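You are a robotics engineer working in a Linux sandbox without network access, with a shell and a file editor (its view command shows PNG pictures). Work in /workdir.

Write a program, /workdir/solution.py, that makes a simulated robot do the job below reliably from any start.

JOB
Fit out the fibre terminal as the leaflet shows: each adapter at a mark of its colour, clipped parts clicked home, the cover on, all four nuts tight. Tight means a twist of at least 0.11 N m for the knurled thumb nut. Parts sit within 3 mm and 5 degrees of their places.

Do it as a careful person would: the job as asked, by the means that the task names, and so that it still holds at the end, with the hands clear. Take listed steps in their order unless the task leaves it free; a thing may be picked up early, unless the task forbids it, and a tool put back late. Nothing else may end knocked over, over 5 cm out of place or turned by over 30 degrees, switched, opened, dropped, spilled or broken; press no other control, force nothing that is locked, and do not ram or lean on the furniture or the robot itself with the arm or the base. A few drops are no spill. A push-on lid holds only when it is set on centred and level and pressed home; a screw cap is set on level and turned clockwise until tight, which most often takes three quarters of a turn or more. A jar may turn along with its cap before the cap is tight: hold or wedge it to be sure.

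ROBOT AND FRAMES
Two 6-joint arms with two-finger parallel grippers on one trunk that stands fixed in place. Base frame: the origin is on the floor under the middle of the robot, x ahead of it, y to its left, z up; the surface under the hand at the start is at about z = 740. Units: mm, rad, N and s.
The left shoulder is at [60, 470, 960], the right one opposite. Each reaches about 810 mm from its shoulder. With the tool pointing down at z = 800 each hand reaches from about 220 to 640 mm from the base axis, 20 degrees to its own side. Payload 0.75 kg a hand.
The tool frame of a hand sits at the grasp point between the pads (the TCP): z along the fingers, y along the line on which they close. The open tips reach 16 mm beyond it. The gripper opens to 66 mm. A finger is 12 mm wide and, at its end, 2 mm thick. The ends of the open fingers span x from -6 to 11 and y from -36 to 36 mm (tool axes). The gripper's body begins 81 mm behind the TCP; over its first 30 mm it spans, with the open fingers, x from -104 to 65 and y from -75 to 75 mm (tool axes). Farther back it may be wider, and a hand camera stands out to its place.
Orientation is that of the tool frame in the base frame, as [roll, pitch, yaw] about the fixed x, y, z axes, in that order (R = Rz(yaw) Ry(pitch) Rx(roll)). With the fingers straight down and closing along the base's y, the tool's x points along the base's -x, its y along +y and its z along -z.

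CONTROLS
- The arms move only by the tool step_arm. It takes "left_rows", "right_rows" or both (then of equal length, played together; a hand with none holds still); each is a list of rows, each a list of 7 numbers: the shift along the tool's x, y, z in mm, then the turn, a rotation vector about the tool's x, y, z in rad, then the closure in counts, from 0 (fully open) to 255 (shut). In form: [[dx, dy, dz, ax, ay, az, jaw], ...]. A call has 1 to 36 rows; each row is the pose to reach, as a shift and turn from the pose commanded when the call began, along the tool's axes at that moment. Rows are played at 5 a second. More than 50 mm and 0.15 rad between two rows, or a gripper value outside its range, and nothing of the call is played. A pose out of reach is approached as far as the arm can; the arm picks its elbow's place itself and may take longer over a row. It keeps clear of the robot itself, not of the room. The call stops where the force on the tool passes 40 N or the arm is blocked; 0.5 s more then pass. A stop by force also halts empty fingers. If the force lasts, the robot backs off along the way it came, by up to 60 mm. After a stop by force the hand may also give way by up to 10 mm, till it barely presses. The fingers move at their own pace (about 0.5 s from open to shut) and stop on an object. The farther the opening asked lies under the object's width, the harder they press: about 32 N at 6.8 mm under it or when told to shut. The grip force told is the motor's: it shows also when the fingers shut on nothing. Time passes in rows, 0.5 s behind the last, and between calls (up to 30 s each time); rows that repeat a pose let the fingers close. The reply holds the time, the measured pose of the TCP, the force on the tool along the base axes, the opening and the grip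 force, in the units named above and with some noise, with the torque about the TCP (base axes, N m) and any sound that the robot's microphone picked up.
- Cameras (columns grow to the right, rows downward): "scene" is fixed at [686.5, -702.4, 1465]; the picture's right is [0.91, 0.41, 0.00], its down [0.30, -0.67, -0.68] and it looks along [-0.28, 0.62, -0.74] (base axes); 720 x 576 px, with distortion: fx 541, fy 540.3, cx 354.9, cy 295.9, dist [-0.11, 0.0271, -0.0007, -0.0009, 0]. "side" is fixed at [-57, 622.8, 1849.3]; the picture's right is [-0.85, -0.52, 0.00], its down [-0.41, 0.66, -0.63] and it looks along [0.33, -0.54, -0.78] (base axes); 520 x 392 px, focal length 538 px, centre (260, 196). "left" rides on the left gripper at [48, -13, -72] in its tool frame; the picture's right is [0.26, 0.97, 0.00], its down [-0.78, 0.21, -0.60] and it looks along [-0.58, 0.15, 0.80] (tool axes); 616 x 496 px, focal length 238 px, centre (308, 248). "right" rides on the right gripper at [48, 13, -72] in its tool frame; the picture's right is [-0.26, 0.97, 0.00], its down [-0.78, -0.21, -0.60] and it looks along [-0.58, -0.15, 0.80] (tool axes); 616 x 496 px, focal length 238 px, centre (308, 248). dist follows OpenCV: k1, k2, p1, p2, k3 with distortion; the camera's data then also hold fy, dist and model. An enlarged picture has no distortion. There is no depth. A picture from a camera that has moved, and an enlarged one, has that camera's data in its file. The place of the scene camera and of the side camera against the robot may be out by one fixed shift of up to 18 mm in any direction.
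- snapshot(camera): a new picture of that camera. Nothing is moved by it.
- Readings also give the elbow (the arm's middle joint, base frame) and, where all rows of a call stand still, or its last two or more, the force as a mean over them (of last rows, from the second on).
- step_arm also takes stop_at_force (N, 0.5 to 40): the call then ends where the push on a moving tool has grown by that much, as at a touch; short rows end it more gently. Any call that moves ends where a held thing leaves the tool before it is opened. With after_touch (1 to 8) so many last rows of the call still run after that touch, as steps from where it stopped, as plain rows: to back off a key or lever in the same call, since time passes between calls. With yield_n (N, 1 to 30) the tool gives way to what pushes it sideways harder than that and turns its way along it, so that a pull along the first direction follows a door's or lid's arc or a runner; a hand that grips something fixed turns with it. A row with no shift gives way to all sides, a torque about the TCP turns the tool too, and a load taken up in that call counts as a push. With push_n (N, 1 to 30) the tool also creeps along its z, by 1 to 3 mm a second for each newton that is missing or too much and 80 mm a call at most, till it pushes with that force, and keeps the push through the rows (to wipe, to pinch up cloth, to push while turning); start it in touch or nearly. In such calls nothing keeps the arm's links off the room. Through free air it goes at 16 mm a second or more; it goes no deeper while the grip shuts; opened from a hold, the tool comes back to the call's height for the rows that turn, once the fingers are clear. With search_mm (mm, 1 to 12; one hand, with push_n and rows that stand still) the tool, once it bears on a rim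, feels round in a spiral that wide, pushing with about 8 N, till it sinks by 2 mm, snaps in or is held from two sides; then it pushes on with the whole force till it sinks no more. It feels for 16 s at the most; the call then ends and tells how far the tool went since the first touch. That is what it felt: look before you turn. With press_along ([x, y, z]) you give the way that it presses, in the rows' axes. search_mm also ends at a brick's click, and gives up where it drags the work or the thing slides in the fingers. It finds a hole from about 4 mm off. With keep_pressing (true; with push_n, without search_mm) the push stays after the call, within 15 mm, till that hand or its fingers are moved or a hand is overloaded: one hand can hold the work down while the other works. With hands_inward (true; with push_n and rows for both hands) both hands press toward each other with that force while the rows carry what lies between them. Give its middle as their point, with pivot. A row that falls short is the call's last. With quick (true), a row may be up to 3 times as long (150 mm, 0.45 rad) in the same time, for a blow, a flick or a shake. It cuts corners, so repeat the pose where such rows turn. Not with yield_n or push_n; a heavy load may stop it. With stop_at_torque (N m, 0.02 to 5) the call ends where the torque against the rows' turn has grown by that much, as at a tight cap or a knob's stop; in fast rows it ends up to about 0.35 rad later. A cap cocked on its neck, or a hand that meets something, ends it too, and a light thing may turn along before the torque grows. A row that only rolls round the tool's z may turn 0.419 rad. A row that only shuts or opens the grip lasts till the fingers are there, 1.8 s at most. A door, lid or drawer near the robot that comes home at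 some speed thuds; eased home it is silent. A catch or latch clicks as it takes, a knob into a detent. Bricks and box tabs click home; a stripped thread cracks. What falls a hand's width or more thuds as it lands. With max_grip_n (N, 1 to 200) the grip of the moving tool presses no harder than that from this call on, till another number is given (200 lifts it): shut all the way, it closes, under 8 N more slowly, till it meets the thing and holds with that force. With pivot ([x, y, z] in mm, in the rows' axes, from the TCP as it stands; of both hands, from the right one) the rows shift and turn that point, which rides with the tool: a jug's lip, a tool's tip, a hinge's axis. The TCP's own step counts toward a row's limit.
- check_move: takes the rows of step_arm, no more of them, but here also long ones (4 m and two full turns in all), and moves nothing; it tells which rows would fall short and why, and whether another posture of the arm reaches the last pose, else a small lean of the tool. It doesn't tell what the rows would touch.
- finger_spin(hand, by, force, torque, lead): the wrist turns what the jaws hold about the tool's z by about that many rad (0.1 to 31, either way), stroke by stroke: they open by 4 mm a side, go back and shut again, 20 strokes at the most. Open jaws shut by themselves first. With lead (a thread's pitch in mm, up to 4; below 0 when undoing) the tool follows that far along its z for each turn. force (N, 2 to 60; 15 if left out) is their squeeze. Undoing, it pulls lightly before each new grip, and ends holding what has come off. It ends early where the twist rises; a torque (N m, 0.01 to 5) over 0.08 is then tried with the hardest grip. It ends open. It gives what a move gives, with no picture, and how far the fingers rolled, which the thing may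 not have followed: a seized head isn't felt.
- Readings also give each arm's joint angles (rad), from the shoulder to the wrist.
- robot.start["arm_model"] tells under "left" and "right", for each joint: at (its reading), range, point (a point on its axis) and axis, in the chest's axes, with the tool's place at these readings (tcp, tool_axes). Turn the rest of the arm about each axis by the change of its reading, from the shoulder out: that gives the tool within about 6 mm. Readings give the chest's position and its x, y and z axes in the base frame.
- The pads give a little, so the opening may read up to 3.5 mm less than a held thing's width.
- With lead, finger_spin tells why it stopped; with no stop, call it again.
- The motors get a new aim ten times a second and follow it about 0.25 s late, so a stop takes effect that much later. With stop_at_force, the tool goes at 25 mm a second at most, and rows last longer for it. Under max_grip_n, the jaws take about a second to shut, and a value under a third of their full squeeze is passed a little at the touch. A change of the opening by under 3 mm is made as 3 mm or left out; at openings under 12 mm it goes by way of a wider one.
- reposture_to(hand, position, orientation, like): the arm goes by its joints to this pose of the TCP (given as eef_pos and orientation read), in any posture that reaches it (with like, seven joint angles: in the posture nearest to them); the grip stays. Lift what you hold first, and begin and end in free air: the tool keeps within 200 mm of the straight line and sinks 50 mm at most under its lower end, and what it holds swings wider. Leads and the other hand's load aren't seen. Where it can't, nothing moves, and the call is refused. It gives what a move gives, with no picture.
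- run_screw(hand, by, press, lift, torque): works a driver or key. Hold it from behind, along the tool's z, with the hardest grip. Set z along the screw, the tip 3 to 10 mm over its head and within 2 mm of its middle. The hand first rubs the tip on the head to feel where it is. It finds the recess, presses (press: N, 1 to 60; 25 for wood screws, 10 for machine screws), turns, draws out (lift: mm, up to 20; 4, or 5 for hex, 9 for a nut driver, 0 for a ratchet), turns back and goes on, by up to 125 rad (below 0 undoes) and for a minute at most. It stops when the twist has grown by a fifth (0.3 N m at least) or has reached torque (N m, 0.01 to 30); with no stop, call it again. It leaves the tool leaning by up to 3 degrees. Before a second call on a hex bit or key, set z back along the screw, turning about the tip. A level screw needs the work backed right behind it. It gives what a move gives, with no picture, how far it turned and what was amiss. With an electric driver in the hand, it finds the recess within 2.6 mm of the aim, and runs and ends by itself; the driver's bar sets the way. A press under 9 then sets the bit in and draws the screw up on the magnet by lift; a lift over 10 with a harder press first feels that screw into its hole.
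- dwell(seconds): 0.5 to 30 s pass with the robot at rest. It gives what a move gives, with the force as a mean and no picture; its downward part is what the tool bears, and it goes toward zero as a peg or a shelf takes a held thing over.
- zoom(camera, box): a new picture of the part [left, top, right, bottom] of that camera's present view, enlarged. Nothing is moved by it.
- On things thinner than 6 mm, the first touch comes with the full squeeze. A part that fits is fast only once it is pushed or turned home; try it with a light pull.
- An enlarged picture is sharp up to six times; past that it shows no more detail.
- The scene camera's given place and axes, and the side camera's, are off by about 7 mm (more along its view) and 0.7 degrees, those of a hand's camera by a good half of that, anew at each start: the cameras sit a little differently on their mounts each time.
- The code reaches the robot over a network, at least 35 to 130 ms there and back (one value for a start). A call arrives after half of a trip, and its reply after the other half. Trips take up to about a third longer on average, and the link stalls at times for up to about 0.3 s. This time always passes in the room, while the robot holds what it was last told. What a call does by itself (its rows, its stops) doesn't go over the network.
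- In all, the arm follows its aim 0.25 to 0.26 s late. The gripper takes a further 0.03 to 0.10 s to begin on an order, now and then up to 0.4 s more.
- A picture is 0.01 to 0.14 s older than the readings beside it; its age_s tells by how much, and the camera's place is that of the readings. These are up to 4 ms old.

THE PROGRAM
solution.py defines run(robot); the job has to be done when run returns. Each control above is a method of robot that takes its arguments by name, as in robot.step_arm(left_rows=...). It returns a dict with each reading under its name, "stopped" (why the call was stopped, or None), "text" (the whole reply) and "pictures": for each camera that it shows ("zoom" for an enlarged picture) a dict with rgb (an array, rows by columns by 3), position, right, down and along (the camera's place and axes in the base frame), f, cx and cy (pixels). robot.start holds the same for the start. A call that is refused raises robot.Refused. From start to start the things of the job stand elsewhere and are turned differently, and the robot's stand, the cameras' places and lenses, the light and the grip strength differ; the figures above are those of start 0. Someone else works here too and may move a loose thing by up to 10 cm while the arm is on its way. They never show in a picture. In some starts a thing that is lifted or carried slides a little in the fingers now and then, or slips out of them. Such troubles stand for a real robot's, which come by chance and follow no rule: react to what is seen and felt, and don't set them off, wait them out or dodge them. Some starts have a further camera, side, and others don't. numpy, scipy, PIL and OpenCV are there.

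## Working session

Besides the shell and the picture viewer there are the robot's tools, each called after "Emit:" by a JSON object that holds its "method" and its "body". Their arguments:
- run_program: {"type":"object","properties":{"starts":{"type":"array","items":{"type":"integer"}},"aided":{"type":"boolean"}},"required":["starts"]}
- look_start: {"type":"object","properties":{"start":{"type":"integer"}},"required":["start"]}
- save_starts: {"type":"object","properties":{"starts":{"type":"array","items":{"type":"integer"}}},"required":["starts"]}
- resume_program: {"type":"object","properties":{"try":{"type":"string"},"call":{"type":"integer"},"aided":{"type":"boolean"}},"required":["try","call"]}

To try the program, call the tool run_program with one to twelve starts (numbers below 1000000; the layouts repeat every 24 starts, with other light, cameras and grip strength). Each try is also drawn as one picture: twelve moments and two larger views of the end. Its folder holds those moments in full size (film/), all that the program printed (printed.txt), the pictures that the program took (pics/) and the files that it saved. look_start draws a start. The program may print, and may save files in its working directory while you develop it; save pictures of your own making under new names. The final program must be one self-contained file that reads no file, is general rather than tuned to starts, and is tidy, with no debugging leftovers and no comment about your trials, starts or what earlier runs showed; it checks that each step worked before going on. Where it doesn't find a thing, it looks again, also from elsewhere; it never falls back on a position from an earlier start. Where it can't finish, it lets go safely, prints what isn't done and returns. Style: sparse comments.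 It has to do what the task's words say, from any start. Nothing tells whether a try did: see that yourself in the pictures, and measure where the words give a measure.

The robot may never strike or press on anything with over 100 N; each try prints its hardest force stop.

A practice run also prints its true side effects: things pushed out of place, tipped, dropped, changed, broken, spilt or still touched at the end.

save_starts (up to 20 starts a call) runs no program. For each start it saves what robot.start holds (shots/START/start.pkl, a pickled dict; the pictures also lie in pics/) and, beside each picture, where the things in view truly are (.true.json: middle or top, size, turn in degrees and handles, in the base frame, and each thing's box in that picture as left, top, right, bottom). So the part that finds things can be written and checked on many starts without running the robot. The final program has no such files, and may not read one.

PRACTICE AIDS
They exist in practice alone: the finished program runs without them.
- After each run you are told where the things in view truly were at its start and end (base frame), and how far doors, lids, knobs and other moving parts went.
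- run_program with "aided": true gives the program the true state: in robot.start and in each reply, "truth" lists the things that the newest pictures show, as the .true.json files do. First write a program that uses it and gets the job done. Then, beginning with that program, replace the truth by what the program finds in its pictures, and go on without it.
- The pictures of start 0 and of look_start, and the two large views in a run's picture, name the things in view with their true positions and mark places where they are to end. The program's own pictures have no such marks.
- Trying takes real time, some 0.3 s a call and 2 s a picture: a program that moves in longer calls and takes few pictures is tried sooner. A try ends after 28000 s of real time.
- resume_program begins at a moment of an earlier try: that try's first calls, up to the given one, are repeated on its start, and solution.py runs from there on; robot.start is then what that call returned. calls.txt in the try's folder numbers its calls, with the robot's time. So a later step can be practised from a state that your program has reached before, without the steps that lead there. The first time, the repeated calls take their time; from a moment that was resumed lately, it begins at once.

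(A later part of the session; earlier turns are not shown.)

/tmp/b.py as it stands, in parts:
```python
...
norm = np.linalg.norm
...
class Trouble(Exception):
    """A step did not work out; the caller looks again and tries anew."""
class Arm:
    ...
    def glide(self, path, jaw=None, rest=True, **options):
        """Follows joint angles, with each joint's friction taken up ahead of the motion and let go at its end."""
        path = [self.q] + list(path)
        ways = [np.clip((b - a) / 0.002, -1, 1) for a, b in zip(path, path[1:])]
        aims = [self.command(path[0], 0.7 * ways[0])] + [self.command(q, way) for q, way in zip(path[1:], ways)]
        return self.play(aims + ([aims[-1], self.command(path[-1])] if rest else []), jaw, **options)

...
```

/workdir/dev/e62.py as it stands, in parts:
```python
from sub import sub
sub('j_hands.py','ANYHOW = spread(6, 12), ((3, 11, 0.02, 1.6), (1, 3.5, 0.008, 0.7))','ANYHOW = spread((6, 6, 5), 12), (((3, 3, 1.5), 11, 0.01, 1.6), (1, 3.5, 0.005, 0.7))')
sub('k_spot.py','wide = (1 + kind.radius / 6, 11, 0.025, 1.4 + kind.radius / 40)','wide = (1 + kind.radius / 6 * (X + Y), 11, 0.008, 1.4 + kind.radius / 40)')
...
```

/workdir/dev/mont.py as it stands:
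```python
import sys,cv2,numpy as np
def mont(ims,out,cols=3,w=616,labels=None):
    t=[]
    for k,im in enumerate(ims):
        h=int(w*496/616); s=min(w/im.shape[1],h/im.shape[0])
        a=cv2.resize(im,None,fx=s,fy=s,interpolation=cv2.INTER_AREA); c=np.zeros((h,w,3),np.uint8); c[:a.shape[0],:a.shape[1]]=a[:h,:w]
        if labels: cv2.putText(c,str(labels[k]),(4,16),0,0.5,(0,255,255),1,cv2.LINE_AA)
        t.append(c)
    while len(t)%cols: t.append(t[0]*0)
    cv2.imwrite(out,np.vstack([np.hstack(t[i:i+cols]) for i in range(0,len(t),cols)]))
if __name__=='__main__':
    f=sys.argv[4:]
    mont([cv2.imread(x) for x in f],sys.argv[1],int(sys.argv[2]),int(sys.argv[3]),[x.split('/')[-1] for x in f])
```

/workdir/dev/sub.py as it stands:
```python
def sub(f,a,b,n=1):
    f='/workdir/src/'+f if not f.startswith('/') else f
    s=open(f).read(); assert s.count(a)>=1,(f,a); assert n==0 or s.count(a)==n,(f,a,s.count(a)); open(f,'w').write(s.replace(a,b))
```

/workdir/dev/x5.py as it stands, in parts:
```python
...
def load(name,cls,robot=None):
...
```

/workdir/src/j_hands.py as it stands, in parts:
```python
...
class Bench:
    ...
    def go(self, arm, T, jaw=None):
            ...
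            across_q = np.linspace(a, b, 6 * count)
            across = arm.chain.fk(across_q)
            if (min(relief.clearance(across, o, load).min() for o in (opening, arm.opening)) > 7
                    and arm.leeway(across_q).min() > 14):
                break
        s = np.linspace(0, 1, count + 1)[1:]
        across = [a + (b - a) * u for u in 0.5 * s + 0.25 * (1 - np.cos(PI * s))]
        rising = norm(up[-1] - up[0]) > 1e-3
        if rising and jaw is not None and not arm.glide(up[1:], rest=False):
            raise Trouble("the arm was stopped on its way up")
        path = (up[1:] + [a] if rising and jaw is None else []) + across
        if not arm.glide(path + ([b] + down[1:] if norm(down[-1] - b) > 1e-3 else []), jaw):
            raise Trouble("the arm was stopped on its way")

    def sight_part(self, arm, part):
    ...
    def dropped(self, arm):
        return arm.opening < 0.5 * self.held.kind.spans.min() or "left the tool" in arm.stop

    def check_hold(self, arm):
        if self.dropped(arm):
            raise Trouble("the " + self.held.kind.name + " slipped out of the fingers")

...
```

View /workdir/runs/045_start66/film.png

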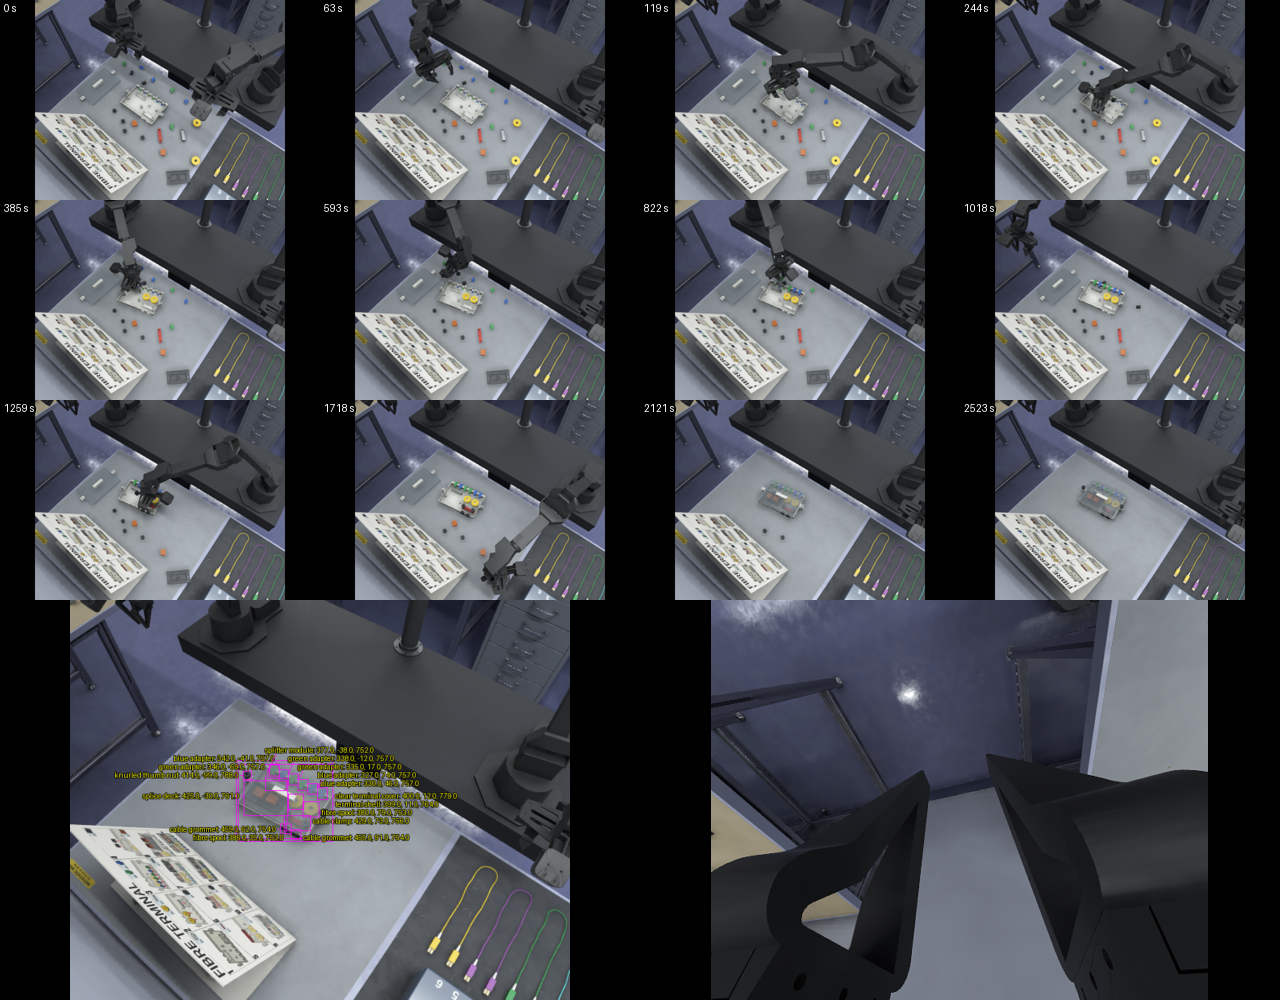

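```bash
cd /workdir/runs; head -5 045_start66/calls.txt | cut -c1-300; for r in 58 61 65 66 73; do echo == $r; grep -n -i -e reposture -e stop 045_start$r/calls.txt | cut -c1-200 | head -20; done
```

```text
1 1.1 s reposture_to
2 4.4 s step_arm
3 5.2 s reposture_to
4 7.0 s step_arm
5 7.1 s snapshot
== 58
1:1 1.1 s reposture_to
4:4 7.8 s reposture_to
762:762 1457.2 s reposture_to
== 61
1:1 1.2 s reposture_to
3:3 6.5 s reposture_to
763:763 1477.7 s reposture_to
780:780 1511.8 s reposture_to
== 65
1:1 1.0 s reposture_to
3:3 6.6 s reposture_to
254:254 585.6 s reposture_to
== 66
1:1 1.1 s reposture_to
3:3 5.2 s reposture_to
307:307 665.8 s reposture_to
940:940 1832.5 s reposture_to
1054:1054 2068.8 s reposture_to
== 73
1:1 1.2 s reposture_to
3:3 6.4 s reposture_to
1020:1020 1905.9 s reposture_to
```

```bash
cd /workdir; cat src/i_plan.py src/e_chain.py
```

```text
# ---------------------------------------------------------------- planning grips and moves

def levelled(kind, T):
    """The resting pose on the table that is nearest to T."""
    R = T[:3, :3]
    k = np.abs(R[2]).argmax()
    aside = kind.round and abs(R[2, 2]) < 0.7
    now, up = (R[:, 2], unit(R[:, 2] * [1, 1, 0])) if aside else (R[:, k], Z * np.sign(R[2, k]))
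    return kind.resting(rot(unit(np.cross(now, up)) * angle_between(now, up)) @ R, *apply(T, kind.bulk.centre)[:2])


def lies_flat(kind, T, height=2.5, tilt=7):
    rest = levelled(kind, T)
    return apply(T, kind.bulk.centre)[2] < apply(rest, kind.bulk.centre)[2] + height and norm(gap(T, rest)[3:]) < rad(tilt)


def strain(arm, tools):
    """A cost of reaching tool poses: small in the middle of the arm's range, infinite beyond it."""
    q = arm.chain.ik(tools)
    over = lambda value, width: np.maximum(value / width, 0) ** 2
    cost = (over(1.0 - q[..., 2], 0.4) + over(q[..., 1] - 1.1, 0.12) + over(0.7 - q[..., 4], 0.3)
            + over(q[..., 4] - 1.85, 0.3) + over(np.abs(q[..., 3]) - 0.7, 0.8) + over(np.abs(q[..., 5]) - 1.9, 1.6))
    cost[~within_reach(q)] = np.inf
    near = np.isfinite(cost) & (tools[:, 0, 3] < 360)
    leeway = arm.leeway(q[near])
    cost[near] += np.where(leeway > 11.5, over(24 - leeway, 11), np.inf)
    for barred in arm.barred:
        away = (q - barred) ** 2 @ (1, 1, 1, 1, 1, 0.3)
        cost += np.where(away > 0.005, 3 * np.exp(-away / 0.1), np.inf)
    return cost


def combos(*values):
    return [v.ravel() for v in np.meshgrid(*map(np.asarray, values), indexing="ij")]


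def cross_ways(kind, T):
    """The level directions across which a part can be gripped: heading, width, and its length the other way."""
    R = T[:3, :3]
    if kind.round and abs(R[2, 2]) > 0.7:
        return [(a, kind.spans[0], 0) for a in np.arange(12) * PI / 12]
    if kind.round:
        return [(heading(R[:, 2]) + PI / 2, kind.spans[0], 0), (heading(R[:, 2]), kind.spans[2], 0)]
    level = np.argsort(np.abs(R[2]))[:2]
    return [(heading(R[:, i]), kind.spans[i], min(kind.spans[j], 70)) for i, j in (level, level[::-1]) if kind.spans[i] < 58]


class Grips:
    """Tool poses that grip a part, with the jaws' openings, the widths gripped and their costs."""

    def __init__(self, tools, opening, width, tilt, cost):
        self.tools, self.opening, self.width, self.tilt, self.cost = tools, opening, width, tilt, cost

    def __len__(self):
        return len(self.cost)

    def __getitem__(self, i):
        return Grips(self.tools[i], self.opening[i], self.width[i], self.tilt[i], self.cost[i])

    def feasible(self, arm, relief):
        """Those that the arm can take without touching anything, best first."""
        failures = sum((norm(self.tools[:, :3, 3] - T[:3, 3], axis=1) < 9)
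                       & (norm(self.tools[:, :3, :3] - T[:3, :3], axis=(1, 2)) < 0.3) for T in relief.snags)
        cost = self.cost + strain(arm, self.tools) + relief.whim * CHANCE.random(len(self))
        cost += np.where(failures < 2, 1.5 * failures, np.inf)
        grips = Grips(self.tools, self.opening, self.width, self.tilt, cost)[np.isfinite(cost)]
        if len(grips):
            clear = relief.clearance(grips.tools, grips.opening)
            roomy = relief.clearance(grips.tools, grips.opening + 5)
            grips.cost = np.where(clear > 0.3, grips.cost + 0.5 * (roomy < 0.3), np.inf)
        order = np.argsort(grips.cost)
        return grips[order[np.isfinite(grips.cost[order])]]


def grips_on(kind, T, ways, tilts=(0,), rolls=(0,), skews=(0,), shifts=(0,), lifts=(0,), pad=PAD_X):
    """Grips across the given ways: tilted about the closing line, rolled, askew, shifted along the part or higher up."""
    way, side, tilt, roll, skew, shift, lift, gap_each = combos(range(len(ways)), (0, PI), rad(tilts), rad(rolls),
                                                                rad(skews), shifts, lifts, (8, 4.5, 2.5))
    floor, slant = 1.2, np.sqrt(max(1 - np.max(T[2, :3] ** 2), 0)) * kind.spans.min()
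    angle, width, length = np.array(ways)[way].T
    R = about(2, angle + side + skew - PI / 2) @ DOWN @ about(1, tilt) @ about(0, roll)
    pinch = apply(T, kind.pinch if T[2, 2] > 0.9 else kind.bulk.centre)
    along = np.c_[-np.sin(angle), np.cos(angle), 0 * angle] * (shift * np.maximum(length - 24, 0) / 2)[:, None]
    tools = poses(pinch + along + lift[:, None] * Z - R @ np.array([pad, 0, TIP - 3.5]), R)
    opening = np.minimum(width / np.cos(skew) + 12 * np.abs(np.tan(skew)) + slant + 2 * gap_each, OPEN)
    lowest = (tools[:, 2, 3] + R[:, 2, 2] * TIP + np.minimum(R[:, 2, 0] * -1.6, R[:, 2, 0] * 8.3)
              - np.abs(R[:, 2, 1]) * (opening / 2 + 1.4))
    tools[:, 2, 3] += np.maximum(TABLE + floor - lowest, 0)
    top = apply(T, kind.hull)[:, 2].max()
    higher_tip = np.maximum(lowest, TABLE + floor) + np.abs(R[:, 2, 1]) * (opening + width) / 2
    cost = ((tilt / 0.55) ** 2 + (roll / 0.2) ** 2 + (skew / 0.25) ** 2 + np.abs(shift) + 2.5 / gap_each
            + 0.01 * width + lift / 2.5)
    keep = (higher_tip < top - 2) & ((length > 24) | (shift == 0))
    return Grips(tools, opening, width, tilt, cost)[keep]


def fitting_grips(kind, T):
    """The upright grips with which a part goes into the shell."""
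    ways = cross_ways(kind, T) if kind.round else [(heading(T[:3, kind.across]), kind.spans[kind.across], 0)]
    return grips_on(kind, T, ways, pad=1.0 if kind is nut else PAD_X)


def carrying_grips(kind, T):
    if kind is cover and not lies_flat(kind, T):
        return grips_on(kind, T, cross_ways(kind, T), (0, 12, -12, 24, -24), rolls=(0, 8, -8, 16, -16, 24, -24), lifts=(0, 2.5, 5))
    if kind in (shell_kind, cover):
        return grips_on(kind, T, cross_ways(kind, T), tilts=(0, 8, -8, 16, -16, 24, -24))
    crooked = {} if kind.round else dict(rolls=(0, 12, -12), skews=(0, 18, -18), shifts=(0, 1, -1))
    if not lies_flat(kind, T):
        return grips_on(kind, T, cross_ways(kind, T), (0, 14, -14, 28, -28, -40), lifts=(0, 2.5, 5), **crooked)
    return grips_on(kind, T, cross_ways(kind, T), (0, 12, -12, 24, -24, 33, -33, 40, -40, -45, -49), **crooked)


def site_tools(site, W):
    """The tool poses in which a part can be held when it sits at its site."""
    kind, T = site.kind, W @ site.at
    ways = [(heading(T[:3, 1]), kind.spans[1], 0)]
    if kind is nut:
        ways = [(heading(T[:3, 1]) + a, kind.spans[1], 0) for a in np.arange(4) * PI / 4]
    return grips_on(kind, T, ways).tools[::3]


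def fitters(arms, site, W, limits=(1.3, 3.0)):
    """The arms that reach a site with ease, or else those that just do."""
    efforts = [strain(arm, site_tools(site, W)).min() for arm in arms]
    limit = next((limit for limit in limits if min(efforts) < limit), 0)
    return [arm for arm, effort in zip(arms, efforts) if effort < limit]


class Move:
    """Picking a part up and setting it down elsewhere, where it comes to rest at T."""

    def __init__(self, arm, grip, release, T, cost):
        self.arm, self.grip, self.release, self.T, self.cost = arm, grip, release, T, cost


SPOTS = np.stack(combos(np.arange(200, 640, 12.0), np.arange(-520, 420, 12.0)), -1)
RESIDUE = rad(14)


def set_downs(arm, kind, grips, T, after, relief, wish, limit):
    """Moves with one of the grips that leave the part turned by after (one rotation for each grip), or that about z."""
    spots = SPOTS[(look_up(relief.room, SPOTS) > kind.bulk.size.min() / 2 + 6) & np.isfinite(wish(SPOTS))]
    rng, found = np.random.default_rng(len(spots) + int(10 * relief.whim)), []
    for k in range(len(grips) if len(spots) else 0):
        grip, (tipped, settled) = grips[k], after(grips[k])
        spot, yaw = spots[rng.integers(len(spots), size=1500)], rng.uniform(-PI, PI, 1500)
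        turn = poses(np.c_[spot, 0 * yaw], about(2, yaw))
        rest = kind.resting(settled @ T[:3, :3], 0, 0)
        tools = turn @ kind.resting(tipped @ T[:3, :3], 0, 0) @ inv(T) @ grip.tools
        tools[:, 2, 3] += 0.5
        cost = grip.cost + strain(arm, tools) + wish(spot) + 0.1 * np.abs(yaw) + norm(spot - T[:2, 3], axis=1) / 600
        cost += relief.whim * rng.random(1500)
        best = np.argsort(cost)[:min(np.isfinite(cost).sum(), 400)]
        if len(best):
            foot = apply(rest, kind.hull) @ np.swapaxes(turn[best, :3, :3], 1, 2) + turn[best, None, :3, 3]
            room = look_up(relief.room, foot).min(1)
            free = (room > 6) & (relief.clearance(tools[best], grip.width + 12) > 0.3)
            total = np.where(free, cost[best] + 2 * np.maximum(1 - room / 24, 0), np.inf)
            found += [Move(arm, grip, tools[best[i]], turn[best[i]] @ rest, total[i])
                      for i in np.argsort(total)[:limit] if free[i]]
    return found


def varied(grips, count):
    """The best grips that differ in their leaning."""
    chosen = []
    for k, tool in enumerate(grips.tools):
        if len(chosen) < count and all(np.abs(tool[:3, :3] - grips.tools[j, :3, :3]).max() > 0.19 for j in chosen):
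            chosen.append(k)
    return grips[np.array(chosen, int)]


def carries(arm, kind, T, around, without, wish, limit=2):
    grips = varied(carrying_grips(kind, T).feasible(arm, around), 12)
    return set_downs(arm, kind, grips, T, lambda grip: (np.eye(3), np.eye(3)), without, wish, limit)


def tippings(arm, kind, T, around, without, wish, limit=2):
    """Moves that tip a part over by a quarter turn towards standing; it drops the last bit by itself."""
    top = T[:3, 2]
    ways = [way for way in cross_ways(kind, T) if abs(np.cos(way[0]) * top[0] + np.sin(way[0]) * top[1]) < 0.3 and way[2] < 30]
    if abs(top[2]) > 0.7 and not kind.round:
        ways = ways[:1] if len(ways) < 2 else [max(ways, key=lambda way: abs(np.cos(way[0] - heading(T[:3, 0]))))]
    if not ways:
        return []
    grips = grips_on(kind, T, ways, tilts=(-38, -43, -47, 30, 35), skews=(0,))
    if abs(top[2]) < 0.7:
        grips = grips[grips.tools[:, :3, 2] @ top < 0]

    def after(grip):
        axis = -np.sign(grip.tilt) * grip.tools[:3, 1]
        return rot(axis * (PI / 2 - RESIDUE)), rot(axis * PI / 2)

    return set_downs(arm, kind, varied(grips.feasible(arm, around), 4), T, after, without, wish, limit)


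def near_shoulders(arms, avoid=None):
    """A wish for spots that are well within the reach of one of these arms."""
    def wish(spots):
        r = np.min([norm(spots - arm.chain.shoulder[:2], axis=1) for arm in arms], 0)
        cost = (np.maximum(r - 480, 0) / 90) ** 2 + (np.maximum(285 - spots[:, 0], 0) / 40) ** 2
        return cost if avoid is None else np.where(avoid(spots), np.inf, cost)
    return wish


def dragging(arm, part, own, without, usable):
    """The best move that draws a part into more room under the shut fingertips, if there is one."""
    yaw, tilt, dx, dy = combos(np.arange(12) * PI / 6, rad((0, 15, -15, 30, -30)), (-3, 0, 3), (-3, 0, 3))
    R = about(2, yaw) @ DOWN @ about(1, tilt)
    tools = poses(part.middle + np.c_[dx, dy, 0 * dx] - R @ np.array([PAD_X, 0, TIP]), R)
    tools[:, 2, 3] -= own.clearance(tools, 0)
    touches = Grips(tools, 0 * yaw, 0 * yaw, tilt, (tilt / 0.4) ** 2 + np.hypot(dx, dy) / 6).feasible(arm, without)[:60]
    hull, best = apply(part.T, part.kind.hull), None
    crowded = cv2.GaussianBlur(((without.fine > hull[:, 2].min() + 3) | (usable == 0)).astype(np.float32), (0, 0), 7)
    for way in 28 * about(2, np.arange(16 if len(touches) else 0) * PI / 8)[:, 0]:
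        steps = np.linspace(0.25, 1, 4)[:, None] * way
        passed = [poses(touches.tools[:, :3, 3] + step, touches.tools[:, :3, :3]) for step in steps]
        cost = (touches.cost + strain(arm, passed[-1]) + 20 * look_up(crowded, hull + steps[:, None]).mean()
                + near_shoulders([arm])((part.middle + way)[None, :2]) + without.whim * CHANCE.random() / 4)
        cost[np.min([without.clearance(at, 0) for at in passed], 0) < 0.3] = np.inf
        k = cost.argmin()
        if cost[k] < (best.cost if best else np.inf):
            best = Move(arm, touches[k], passed[-1][k], shifted(part.T, way), cost[k])
    return best


class Planner:
    """Finds the few moves that bring a part upright to where a fitting arm can take it."""

    def __init__(self, arms, relief_with, kind):
        self.arms, self.relief_with, self.kind = arms, relief_with, kind
        self.without = relief_with(None)

    def take(self, T, takers):
        """The best arm and grip for fitting the part that lies at T, if any."""
        if T[2, 2] < 0.9:
            return None
        around = self.relief_with(T)
        options = [(arm, fitting_grips(self.kind, T).feasible(arm, around)) for arm in takers]
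        options = [(arm, grips[0]) for arm, grips in options if len(grips)]
        return min(options, key=lambda option: option[1].cost, default=None)

    def moves(self, T, takers, tip):
        around, wish = self.relief_with(T), near_shoulders(takers)
        found = [move for arm in self.arms
                 for move in (tippings if tip else carries)(arm, self.kind, T, around, self.without, wish)]
        return sorted(found, key=lambda move: move.cost)

    def route(self, T, takers, depth):
        """A list of that many moves after which the part can be taken, or None."""
        if depth == 0:
            return [] if self.take(T, takers) else None
        quarters = 0 if T[2, 2] > 0.9 else 1 if abs(T[2, 2]) < 0.7 else 2
        options = self.moves(T, takers if depth == 1 else self.arms, True)[:6] if 0 < quarters <= depth else []
        if quarters < depth:
            options += self.moves(T, takers, False)[:(12, 8, 4, 3)[depth - 1]]
        for move in options:
            rest = self.route(move.T, takers, depth - 1)
            if rest is not None:
                return [move] + rest
        return None


def shell_distance(points, spots, yaws):
    """How far points lie outside the shell, for each of its poses."""
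    d = points[None, :, :2] - spots[:, None]
    cos, sin = np.cos(yaws)[:, None], np.sin(yaws)[:, None]
    x, y = np.abs(d[..., 0] * cos + d[..., 1] * sin), np.abs(d[..., 1] * cos - d[..., 0] * sin)
    return np.minimum(np.hypot(np.maximum(x - 100, 0), np.maximum(y - 69, 0)), np.hypot(np.maximum(x - 113, 0), y) - 8)


def swept_distance(points, W, spots, yaws):
    """The same along the shell's straight way from W to each pose."""
    yaw = heading(W[:, 0])
    return np.min([shell_distance(points, W[:2, 3] + s * (spots - W[:2, 3]), yaw + s * (yaws - yaw))
                   for s in (0.25, 0.5, 0.75, 1)], 0)


def shell_places(arms, W, sites, parts, usable):
    """Poses to drag the shell to so that every site is in reach, with the parts in the way, easiest first."""
    dx, dy, turn = combos(np.arange(-200, 101, 10.0), np.arange(-200, 201, 10.0), rad(np.arange(-90, 91, 7.5)))
    spots, yaws = W[:2, 3] + np.c_[dx, dy], heading(W[:, 0]) + turn
    place = lambda P: P @ np.swapaxes(about(2, yaws), 1, 2)[..., :2] + spots[:, None]
    at = place(np.array([site.at[:3, 3] for site in sites]))
    reach = np.min([norm(at - arm.chain.shoulder[:2], axis=2) for arm in arms], 0)
    cost = ((np.maximum(reach.max(1) - 550, 0) / 22) ** 2 + (np.maximum(300 - at[..., 0].min(1), 0) / 40) ** 2
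            + np.hypot(dx, dy) / 250 + 0.5 * np.abs(turn) + 0.7 * ((dx != 0) | (dy != 0) | (turn != 0)))
    rim = np.array([(x, y, 0) for x in (-95, 0, 95) for y in (-63, 63)] + [(x, 0, 0) for x in COVER_STUDS])
    good = (reach.max(1) < 582) & (at[..., 0].min(1) > 250) & look_up(usable, place(rim)).all(1)
    for part in parts:
        if part.kind is cover:
            shoulder = min((arm.chain.shoulder for arm in arms), key=lambda p: norm(p - part.middle))
            good &= norm(spots - shoulder[:2], axis=1) < 578
    spots, yaws, cost = spots[good], yaws[good], cost[good]
    moved = (norm(spots - W[:2, 3], axis=1) > 1) | (np.abs(yaws - heading(W[:, 0])) > 0.01)
    blocked = []
    for part in parts:
        foot = np.unique(np.round(apply(part.T, part.kind.hull)[:, :2] / 4) * 4, axis=0)
        blocked.append(moved & (swept_distance(foot, W, spots, yaws).min(1) < 10))
        cost = cost + blocked[-1] * {cover: 8, deck: 1.6}.get(part.kind, 1)
    return [(flat(*spots[k], TABLE, yaws[k]), [part for part, b in zip(parts, blocked) if b[k]])
            for k in np.argsort(cost)[:200]]


# ---------------------------------------------------------------- kinematics

JOINTS = [0, 1, 3, 4, 5, 6]
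TOOL_AT_ZERO = np.array([[0., 0, 1], [0, 1, 0], [-1, 0, 0]])
DOWN = np.diag([-1., 1, -1])


def about(axis, angle):
    """Rotation matrices about x, y or z (0, 1, 2) for an array of angles."""
    angle = np.asarray(angle, float)
    i, j = (axis + 1) % 3, (axis + 2) % 3
    R = np.zeros(angle.shape + (3, 3))
    R[..., axis, axis] = 1
    R[..., i, i] = R[..., j, j] = np.cos(angle)
    R[..., j, i] = np.sin(angle)
    R[..., i, j] = -R[..., j, i]
    return R


class Chain:
    """Waist, shoulder, elbow and a spherical wrist, measured from the robot's arm model."""

    def __init__(self, model, height):
        P, at = np.array(model["point"])[JOINTS], np.array(model["at"])[JOINTS]
        axes, tcp = np.array(model["axis"])[JOINTS], np.array(model["tcp"])
        self.sign = np.sign([axes[0, 2], 1, 1, axes[3] @ (P[4] - P[2]), 1, axes[5] @ (tcp - P[4])])
        at = at * self.sign
        self.limits = np.sort(np.array(model["range"])[JOINTS].T * self.sign, 0) + [[0.01], [-0.01]]
        self.shoulder = P[1] + Z * height
        upper = P[2] - P[1]
        self.upper, self.fore, self.hand = norm(upper), norm(P[4] - P[2]), norm(tcp - P[4])
        self.crook = np.arctan2(upper @ rot(Z * at[0])[:, 0], upper[2]) - at[1]

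    def frames(self, q):
        """The tool's pose, and a point on each joint's axis with that axis, for one set of angles or a stack."""
        q = q.T
        waist = about(2, q[0])
        fore = waist @ about(1, q[1] + q[2] - PI / 2)
        rolled = fore @ about(0, q[3])
        hand = rolled @ about(1, q[4]) @ about(0, q[5])
        elbow = self.shoulder + (waist @ about(1, q[1] + self.crook))[..., 2] * self.upper
        wrist = elbow + fore[..., 0] * self.fore
        shoulder = self.shoulder + 0 * elbow
        points = np.array([shoulder, shoulder, elbow, wrist, wrist, wrist])
        axes = np.array([waist[..., 2], waist[..., 1], waist[..., 1], fore[..., 0], rolled[..., 1], hand[..., 0]])
        return poses(wrist + hand[..., 0] * self.hand, hand @ TOOL_AT_ZERO), points, axes

    def fk(self, q):
        return self.frames(q)[0]

    def jacobian(self, q, at=None):
        T, points, axes = self.frames(q)
        return np.vstack([np.cross(axes, (T[:3, 3] if at is None else at) - points).T, axes.T])

    def ik(self, T, fold=0.0):
        """Joint angles for one pose or a stack of them, elbow up; the arm falls short rather than fold less than that."""
        R = T[..., :3, :3]
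        d = T[..., :3, 3] - R[..., 2] * self.hand - self.shoulder
        waist, out, up = np.arctan2(d[..., 1], d[..., 0]), np.hypot(d[..., 0], d[..., 1]), d[..., 2]
        a, b = self.upper, self.fore
        bend = np.maximum(np.arccos(np.clip((out ** 2 + up ** 2 - a * a - b * b) / (2 * a * b), -1, 1)), fold - self.crook)
        lean = np.arctan2(out, up) - np.arctan2(b * np.sin(bend), a + b * np.cos(bend))
        M = np.swapaxes(about(2, waist) @ about(1, lean + bend - PI / 2), -1, -2) @ R @ TOOL_AT_ZERO.T
        return np.stack([waist, lean - self.crook, bend + self.crook, np.arctan2(M[..., 1, 0], -M[..., 2, 0]),
                         np.arccos(np.clip(M[..., 0, 0], -1, 1)), np.arctan2(M[..., 0, 1], M[..., 0, 2])], -1)
```

```bash
cd /workdir/dev; cat > t75.py <<'EOF'
import json,glob,sys,numpy as np
np.set_printoptions(suppress=True,precision=2)
for run,n in ((58,762),(61,763),(61,780),(65,254),(66,307),(66,940),(66,1054),(73,1020)):
    d='/workdir/runs/045_start%d/'%run; print('==',run,n)
    calls=open(d+'calls.txt').read().split('\n')
    print(' ; '.join(c.replace(' s ',' ').replace('step_arm','st') for c in calls[n-9:n+3]))
    fs=sorted(glob.glob(d+'pics/*.json'),key=lambda f:int(f.split('/')[-1].split('_')[0]))
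    ks=np.array([int(f.split('/')[-1].split('_')[0]) for f in fs]); i=np.searchsorted(ks,n)
    for f in fs[i-2:i+2]:
        p=json.load(open(f)); print('  ',f.split('/')[-1],p['position'],p['along'])
EOF
python3 t75.py
```

```text
== 58 762
754 1437.7 zoom ; 755 1443.3 st ; 756 1447.6 st ; 757 1447.7 zoom ; 758 1449.9 st ; 759 1451.7 st ; 760 1453.1 st ; 761 1456.3 st ; 762 1457.2 reposture_to ; 763 1458.8 st ; 764 1460.2 st ; 765 1462.6 st
   750_zoom.json [474.8, -118.5, 859.8] [-0.5898, -0.0593, -0.8054]
   759_zoom.json [474.2, -118.9, 859.4] [-0.5931, -0.0637, -0.8025]
   768_zoom.json [474.3, -118.8, 858.9] [-0.5908, -0.0572, -0.8048]
   778_zoom.json [474.2, -118.0, 859.6] [-0.5905, -0.0569, -0.805]
== 61 763
755 1463.0 zoom ; 756 1465.2 st ; 757 1467.2 st ; 758 1469.0 st ; 759 1470.5 st ; 760 1471.9 st ; 761 1473.3 st ; 762 1476.8 st ; 763 1477.7 reposture_to ; 764 1479.3 st ; 765 1480.9 st ; 766 1484.7 st
   741_zoom.json [417.3, -9.7, 860.0] [-0.3143, 0.4932, -0.8111]
   753_zoom.json [417.1, -9.5, 859.8] [-0.312, 0.4894, -0.8143]
   765_zoom.json [416.5, -8.0, 858.7] [-0.3128, 0.4925, -0.8122]
   775_zoom.json [414.0, -7.1, 854.5] [-0.3145, 0.4941, -0.8104]
== 61 780
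772 1498.6 st ; 773 1500.6 st ; 774 1502.6 st ; 775 1504.5 st ; 776 1505.9 st ; 777 1507.3 st ; 778 1509.2 st ; 779 1510.9 st ; 780 1511.8 reposture_to ; 781 1513.3 st ; 782 1515.2 st ; 783 1518.9 st
   765_zoom.json [416.5, -8.0, 858.7] [-0.3128, 0.4925, -0.8122]
   775_zoom.json [414.0, -7.1, 854.5] [-0.3145, 0.4941, -0.8104]
   785_zoom.json [413.7, -6.5, 853.0] [-0.3147, 0.4949, -0.81]
   795_zoom.json [347.3, 5.1, 852.7] [0.4865, 0.3457, -0.8023]
== 65 254
246 575.1 st ; 247 577.1 st ; 248 579.0 st ; 249 580.6 st ; 250 581.6 st ; 251 582.5 st ; 252 583.5 st ; 253 584.3 st ; 254 585.6 reposture_to ; 255 586.9 st ; 256 588.3 st ; 257 588.3 snapshot
   237_zoom.json [568.4, 163.8, 809.6] [0.977, -0.0977, -0.1896]
   253_zoom.json [268.2, 7.3, 882.2] [0.3859, -0.0045, -0.9225]
   265_zoom.json [288.9, -24.4, 877.2] [-0.082, -0.1878, -0.9788]
   279_zoom.json [277.8, -252.0, 881.9] [0.5711, 0.1222, -0.8118]
== 66 307
299 656.4 st ; 300 658.4 st ; 301 659.9 st ; 302 660.9 st ; 303 661.8 st ; 304 662.8 st ; 305 663.7 st ; 306 664.6 st ; 307 665.8 reposture_to ; 308 667.2 st ; 309 668.5 st ; 310 668.6 snapshot
   281_zoom.json [370.1, -12.0, 855.4] [-0.0055, -0.602, -0.7985]
   303_zoom.json [351.7, -184.2, 874.5] [-0.0596, -0.197, -0.9786]
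   318_zoom.json [338.4, -210.2, 876.6] [-0.1353, -0.1508, -0.9792]
   332_zoom.json [243.9, -135.5, 877.6] [0.5718, 0.2157, -0.7915]
== 66 940
932 1819.5 st ; 933 1819.5 zoom ; 934 1821.7 st ; 935 1823.7 st ; 936 1825.6 st ; 937 1827.4 st ; 938 1828.8 st ; 939 1831.6 st ; 940 1832.5 reposture_to ; 941 1834.0 st ; 942 1835.6 st ; 943 1839.2 st
   922_zoom.json [457.3, 3.6, 854.3] [-0.3681, 0.4812, -0.7956]
   933_zoom.json [392.5, 14.3, 860.3] [0.4392, 0.3637, -0.8215]
   951_left.json [416.9, 89.2, 879.2] [0.1372, -0.5785, -0.8041]
   952_zoom.json [416.9, 89.2, 879.2] [0.1372, -0.5785, -0.8041]
== 66 1054
1046 2055.6 st ; 1047 2055.7 snapshot ; 1048 2060.5 st ; 1049 2060.5 zoom ; 1050 2062.7 st ; 1051 2064.4 st ; 1052 2065.8 st ; 1053 2068.0 st ; 1054 2068.8 reposture_to ; 1055 2070.4 st ; 1056 2071.7 st ; 1057 2073.8 st
   1037_zoom.json [463.6, 85.2, 874.1] [0.6919, -0.249, -0.6777]
   1051_zoom.json [247.9, -64.2, 881.8] [0.451, 0.4069, -0.7943]
   1057_right.json [423.1, 32.7, 870.1] [-0.0491, -0.5983, -0.7998]
   1058_zoom.json [423.3, 33.0, 870.2] [-0.0479, -0.5969, -0.801]
== 73 1020
1012 1893.8 st ; 1013 1893.9 zoom ; 1014 1896.1 st ; 1015 1898.1 st ; 1016 1899.9 st ; 1017 1901.3 st ; 1018 1902.7 st ; 1019 1905.0 st ; 1020 1905.9 reposture_to ; 1021 1907.5 st ; 1022 1909.1 st ; 1023 1911.3 st
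   1003_zoom.json [479.1, -241.6, 860.5] [-0.5764, 0.0479, -0.8158]
   1015_zoom.json [480.1, -241.2, 859.5] [-0.5778, 0.0495, -0.8147]
   1025_zoom.json [480.8, -241.4, 859.7] [-0.5742, 0.0503, -0.8172]
   1034_zoom.json [479.5, -241.6, 859.2] [-0.5808, 0.0453, -0.8128]
```

```bash
cd /workdir/dev; cat > t75.py <<'EOF'
import json,glob,sys,numpy as np
for run,n in ((58,762),(61,763),(61,780),(65,254),(66,307),(66,940),(66,1054),(73,1020)):
    d='/workdir/runs/045_start%d/'%run; print('==',run,n)
    calls=[c.split() for c in open(d+'calls.txt').read().strip().split('\n')]
    shots=[int(c[0]) for c in calls if c[-1] in('zoom','snapshot')]
    fs=sorted([f for f in glob.glob(d+'pics/*.json') if not f.endswith('true.json')],key=lambda f:int(f.split('/')[-1].split('_')[0]))
    fs=[f for f in fs if not f.split('/')[-1].startswith('000')]
    print(len(shots),len(fs),len(calls),fs[-1].split('/')[-1],shots[-1], calls[-1])
    i=np.searchsorted(shots,n)
    for k in range(i-2,i+2):
        p=json.load(open(fs[k])); print('  ',shots[k],fs[k].split('/')[-1],p['position'],p['along'])
EOF
python3 t75.py; awk '{print $4}' ../runs/045_start58/calls.txt | sort | uniq -c
```

```text
== 58 762
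213 213 1137 1200_zoom.json 1136 ['1137', '2106.1', 's', 'step_arm']
   754 811_zoom.json [375.3, -124.6, 882.3] [0.5953, -0.0009, -0.8035]
   757 814_zoom.json [430.2, 246.9, 871.8] [0.602, -0.2057, -0.7715]
   766 824_zoom.json [390.1, 120.2, 1024.3] [0.6787, 0.0141, -0.7344]
   768 826_zoom.json [404.7, 185.2, 869.0] [0.6424, -0.1201, -0.7569]
== 61 763
191 191 1162 1227_zoom.json 1161 ['1162', '2191.8', 's', 'step_arm']
   752 810_zoom.json [353.8, 65.3, 878.8] [0.4465, -0.4179, -0.7912]
   755 814_zoom.json [398.4, 254.8, 847.4] [0.1853, -0.8485, -0.4958]
   767 826_zoom.json [349.4, 44.3, 1030.0] [0.5798, -0.1948, -0.7911]
   768 827_zoom.json [349.4, 44.3, 1030.0] [0.5798, -0.1948, -0.7911]
== 61 780
191 191 1162 1227_zoom.json 1161 ['1162', '2191.8', 's', 'step_arm']
   769 828_zoom.json [349.6, 44.5, 1030.0] [0.5815, -0.1931, -0.7903]
   771 830_zoom.json [441.9, 106.8, 886.6] [0.1059, -0.5769, -0.8099]
   784 843_zoom.json [401.9, 121.9, 1029.5] [0.6145, -0.1921, -0.7651]
   785 844_zoom.json [401.8, 122.0, 1029.5] [0.6144, -0.192, -0.7653]
== 65 254
190 190 1160 1227_zoom.json 1159 ['1160', '2138.1', 's', 'step_arm']
   243 286_right.json [411.3, -150.7, 853.5] [0.3722, -0.4937, -0.7859]
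   244 287_zoom.json [411.3, -150.7, 853.5] [0.3722, -0.4937, -0.7859]
   257 300_right.json [409.6, -155.0, 860.0] [0.3323, -0.5094, -0.7937]
   260 304_right.json [396.3, -111.1, 1073.9] [0.4366, -0.4452, -0.7817]
== 66 307
216 216 1333 1403_zoom.json 1332 ['1333', '2523.2', 's', 'step_arm']
   294 339_right.json [370.9, -9.9, 854.7] [-0.0062, -0.5944, -0.8041]
   295 340_zoom.json [370.9, -9.9, 854.7] [-0.0063, -0.5944, -0.8041]
   310 356_right.json [372.6, -14.6, 860.0] [-0.0253, -0.5928, -0.805]
   314 360_zoom.json [247.8, 13.4, 875.3] [0.2506, -0.5238, -0.8141]
== 66 940
216 216 1333 1403_zoom.json 1332 ['1333', '2523.2', 's', 'step_arm']
   931 996_zoom.json [307.8, 14.3, 1035.6] [0.5173, -0.3403, -0.7853]
   933 998_zoom.json [275.5, -23.5, 876.4] [-0.113, -0.5776, -0.8085]
   944 1009_zoom.json [274.2, -27.2, 1036.1] [0.5178, -0.3418, -0.7842]
   946 1011_zoom.json [256.4, -92.1, 874.1] [0.1474, 0.5885, -0.7948]
== 66 1054
216 216 1333 1403_zoom.json 1332 ['1333', '2523.2', 's', 'step_arm']
   1047 1114_right.json [432.0, -3.1, 885.0] [-0.0496, -0.595, -0.8022]
   1049 1116_zoom.json [430.7, -217.2, 894.2] [0.582, -0.2085, -0.786]
   1058 1125_zoom.json [440.8, -217.0, 1036.3] [0.5862, -0.186, -0.7885]
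   1060 1127_zoom.json [430.2, -218.2, 894.5] [0.5786, -0.2113, -0.7877]
== 73 1020
237 237 1426 1494_zoom.json 1425 ['1426', '2579.9', 's', 'step_arm']
   1011 1074_zoom.json [292.1, -7.1, 881.0] [0.5714, -0.1567, -0.8056]
   1013 1077_zoom.json [295.8, -4.8, 878.8] [0.5662, -0.1625, -0.8081]
   1024 1088_zoom.json [306.1, -7.0, 1037.0] [0.5246, -0.2512, -0.8134]
   1026 1090_zoom.json [297.5, -7.3, 879.6] [0.5665, -0.1678, -0.8068]
      3 reposture_to
     67 snapshot
    921 step_arm
    146 zoom
```

```bash
cd /workdir/runs/045_start65/pics; python3 ../../../dev/mont.py /tmp/m.png 3 500 286_right.png 300_right.png 304_right.png; sed -n 240,275p ../calls.txt | tr '\n' ';'
```

```text
240 564.2 s step_arm;241 565.5 s step_arm;242 570.6 s step_arm;243 570.7 s snapshot;244 570.9 s zoom;245 573.2 s step_arm;246 575.1 s step_arm;247 577.1 s step_arm;248 579.0 s step_arm;249 580.6 s step_arm;250 581.6 s step_arm;251 582.5 s step_arm;252 583.5 s step_arm;253 584.3 s step_arm;254 585.6 s reposture_to;255 586.9 s step_arm;256 588.3 s step_arm;257 588.3 s snapshot;258 590.5 s step_arm;259 593.0 s step_arm;260 593.0 s snapshot;261 601.8 s step_arm;262 601.9 s zoom;263 604.0 s step_arm;264 605.8 s step_arm;265 607.2 s step_arm;266 611.6 s step_arm;267 611.6 s snapshot;268 611.8 s zoom;269 614.1 s step_arm;270 616.0 s step_arm;271 617.6 s step_arm;272 618.6 s step_arm;273 619.5 s step_arm;274 620.5 s step_arm;275 624.0 s step_arm;
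```

View /tmp/m.png

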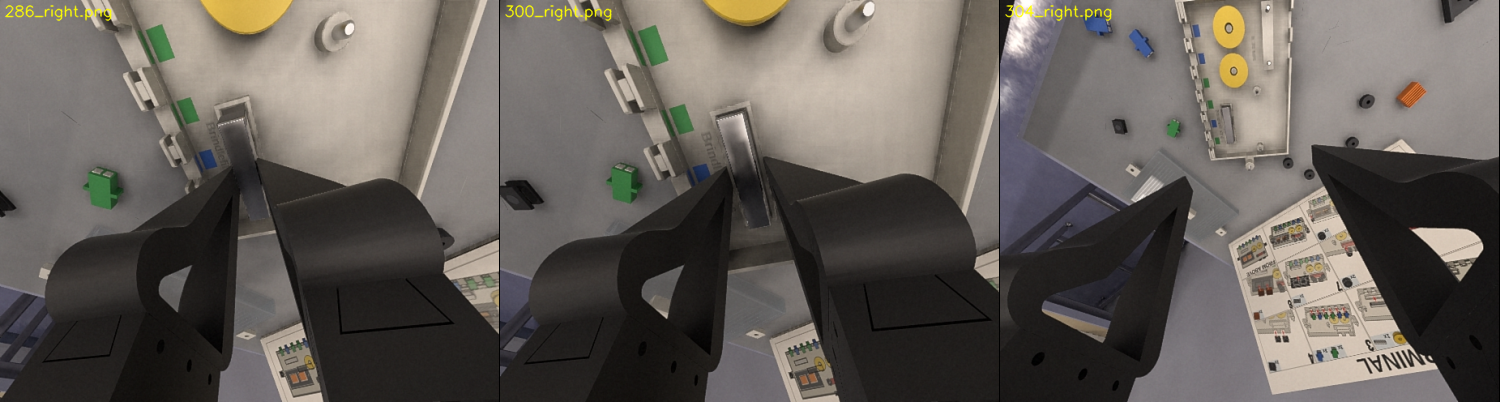

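```bash
cd /workdir/dev; cat > e1.py <<'EOF'
from sub import sub
sub('j_hands.py','''        if rising and jaw is not None and not arm.glide(up[1:], rest=False):
            raise Trouble("the arm was stopped on its way up")
        path = (up[1:] + [a] if rising and jaw is None else []) + across
        if not arm.glide(path + ([b] + down[1:] if norm(down[-1] - b) > 1e-3 else []), jaw):
            raise Trouble("the arm was stopped on its way")
''','''        free = arm.glide(up[1:], rest=False) if rising and jaw is not None else True
        path = (up[1:] + [a] if rising and jaw is None else []) + across
        if not (free and arm.glide(path + ([b] + down[1:] if norm(down[-1] - b) > 1e-3 else []), jaw)):
            self.check_hold(arm)
            raise Trouble("the arm was stopped on its way")
''')
sub('j_hands.py','''        if self.dropped(arm):
            raise Trouble("the " + self.held.kind.name + " slipped''','''        if self.held is not None and arm is self.hand and self.dropped(arm):
            raise Trouble("the " + self.held.kind.name + " slipped''')
EOF
python3 e1.py; rm e1.py; cd ..; printf "import sys; sys.path.insert(0,'/workdir/dev')\nfrom x8 import full as run\n" > solution.py; python3 dev/build.py /tmp/b.py
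```

```text
2441 lines; longest 131
unused run
```

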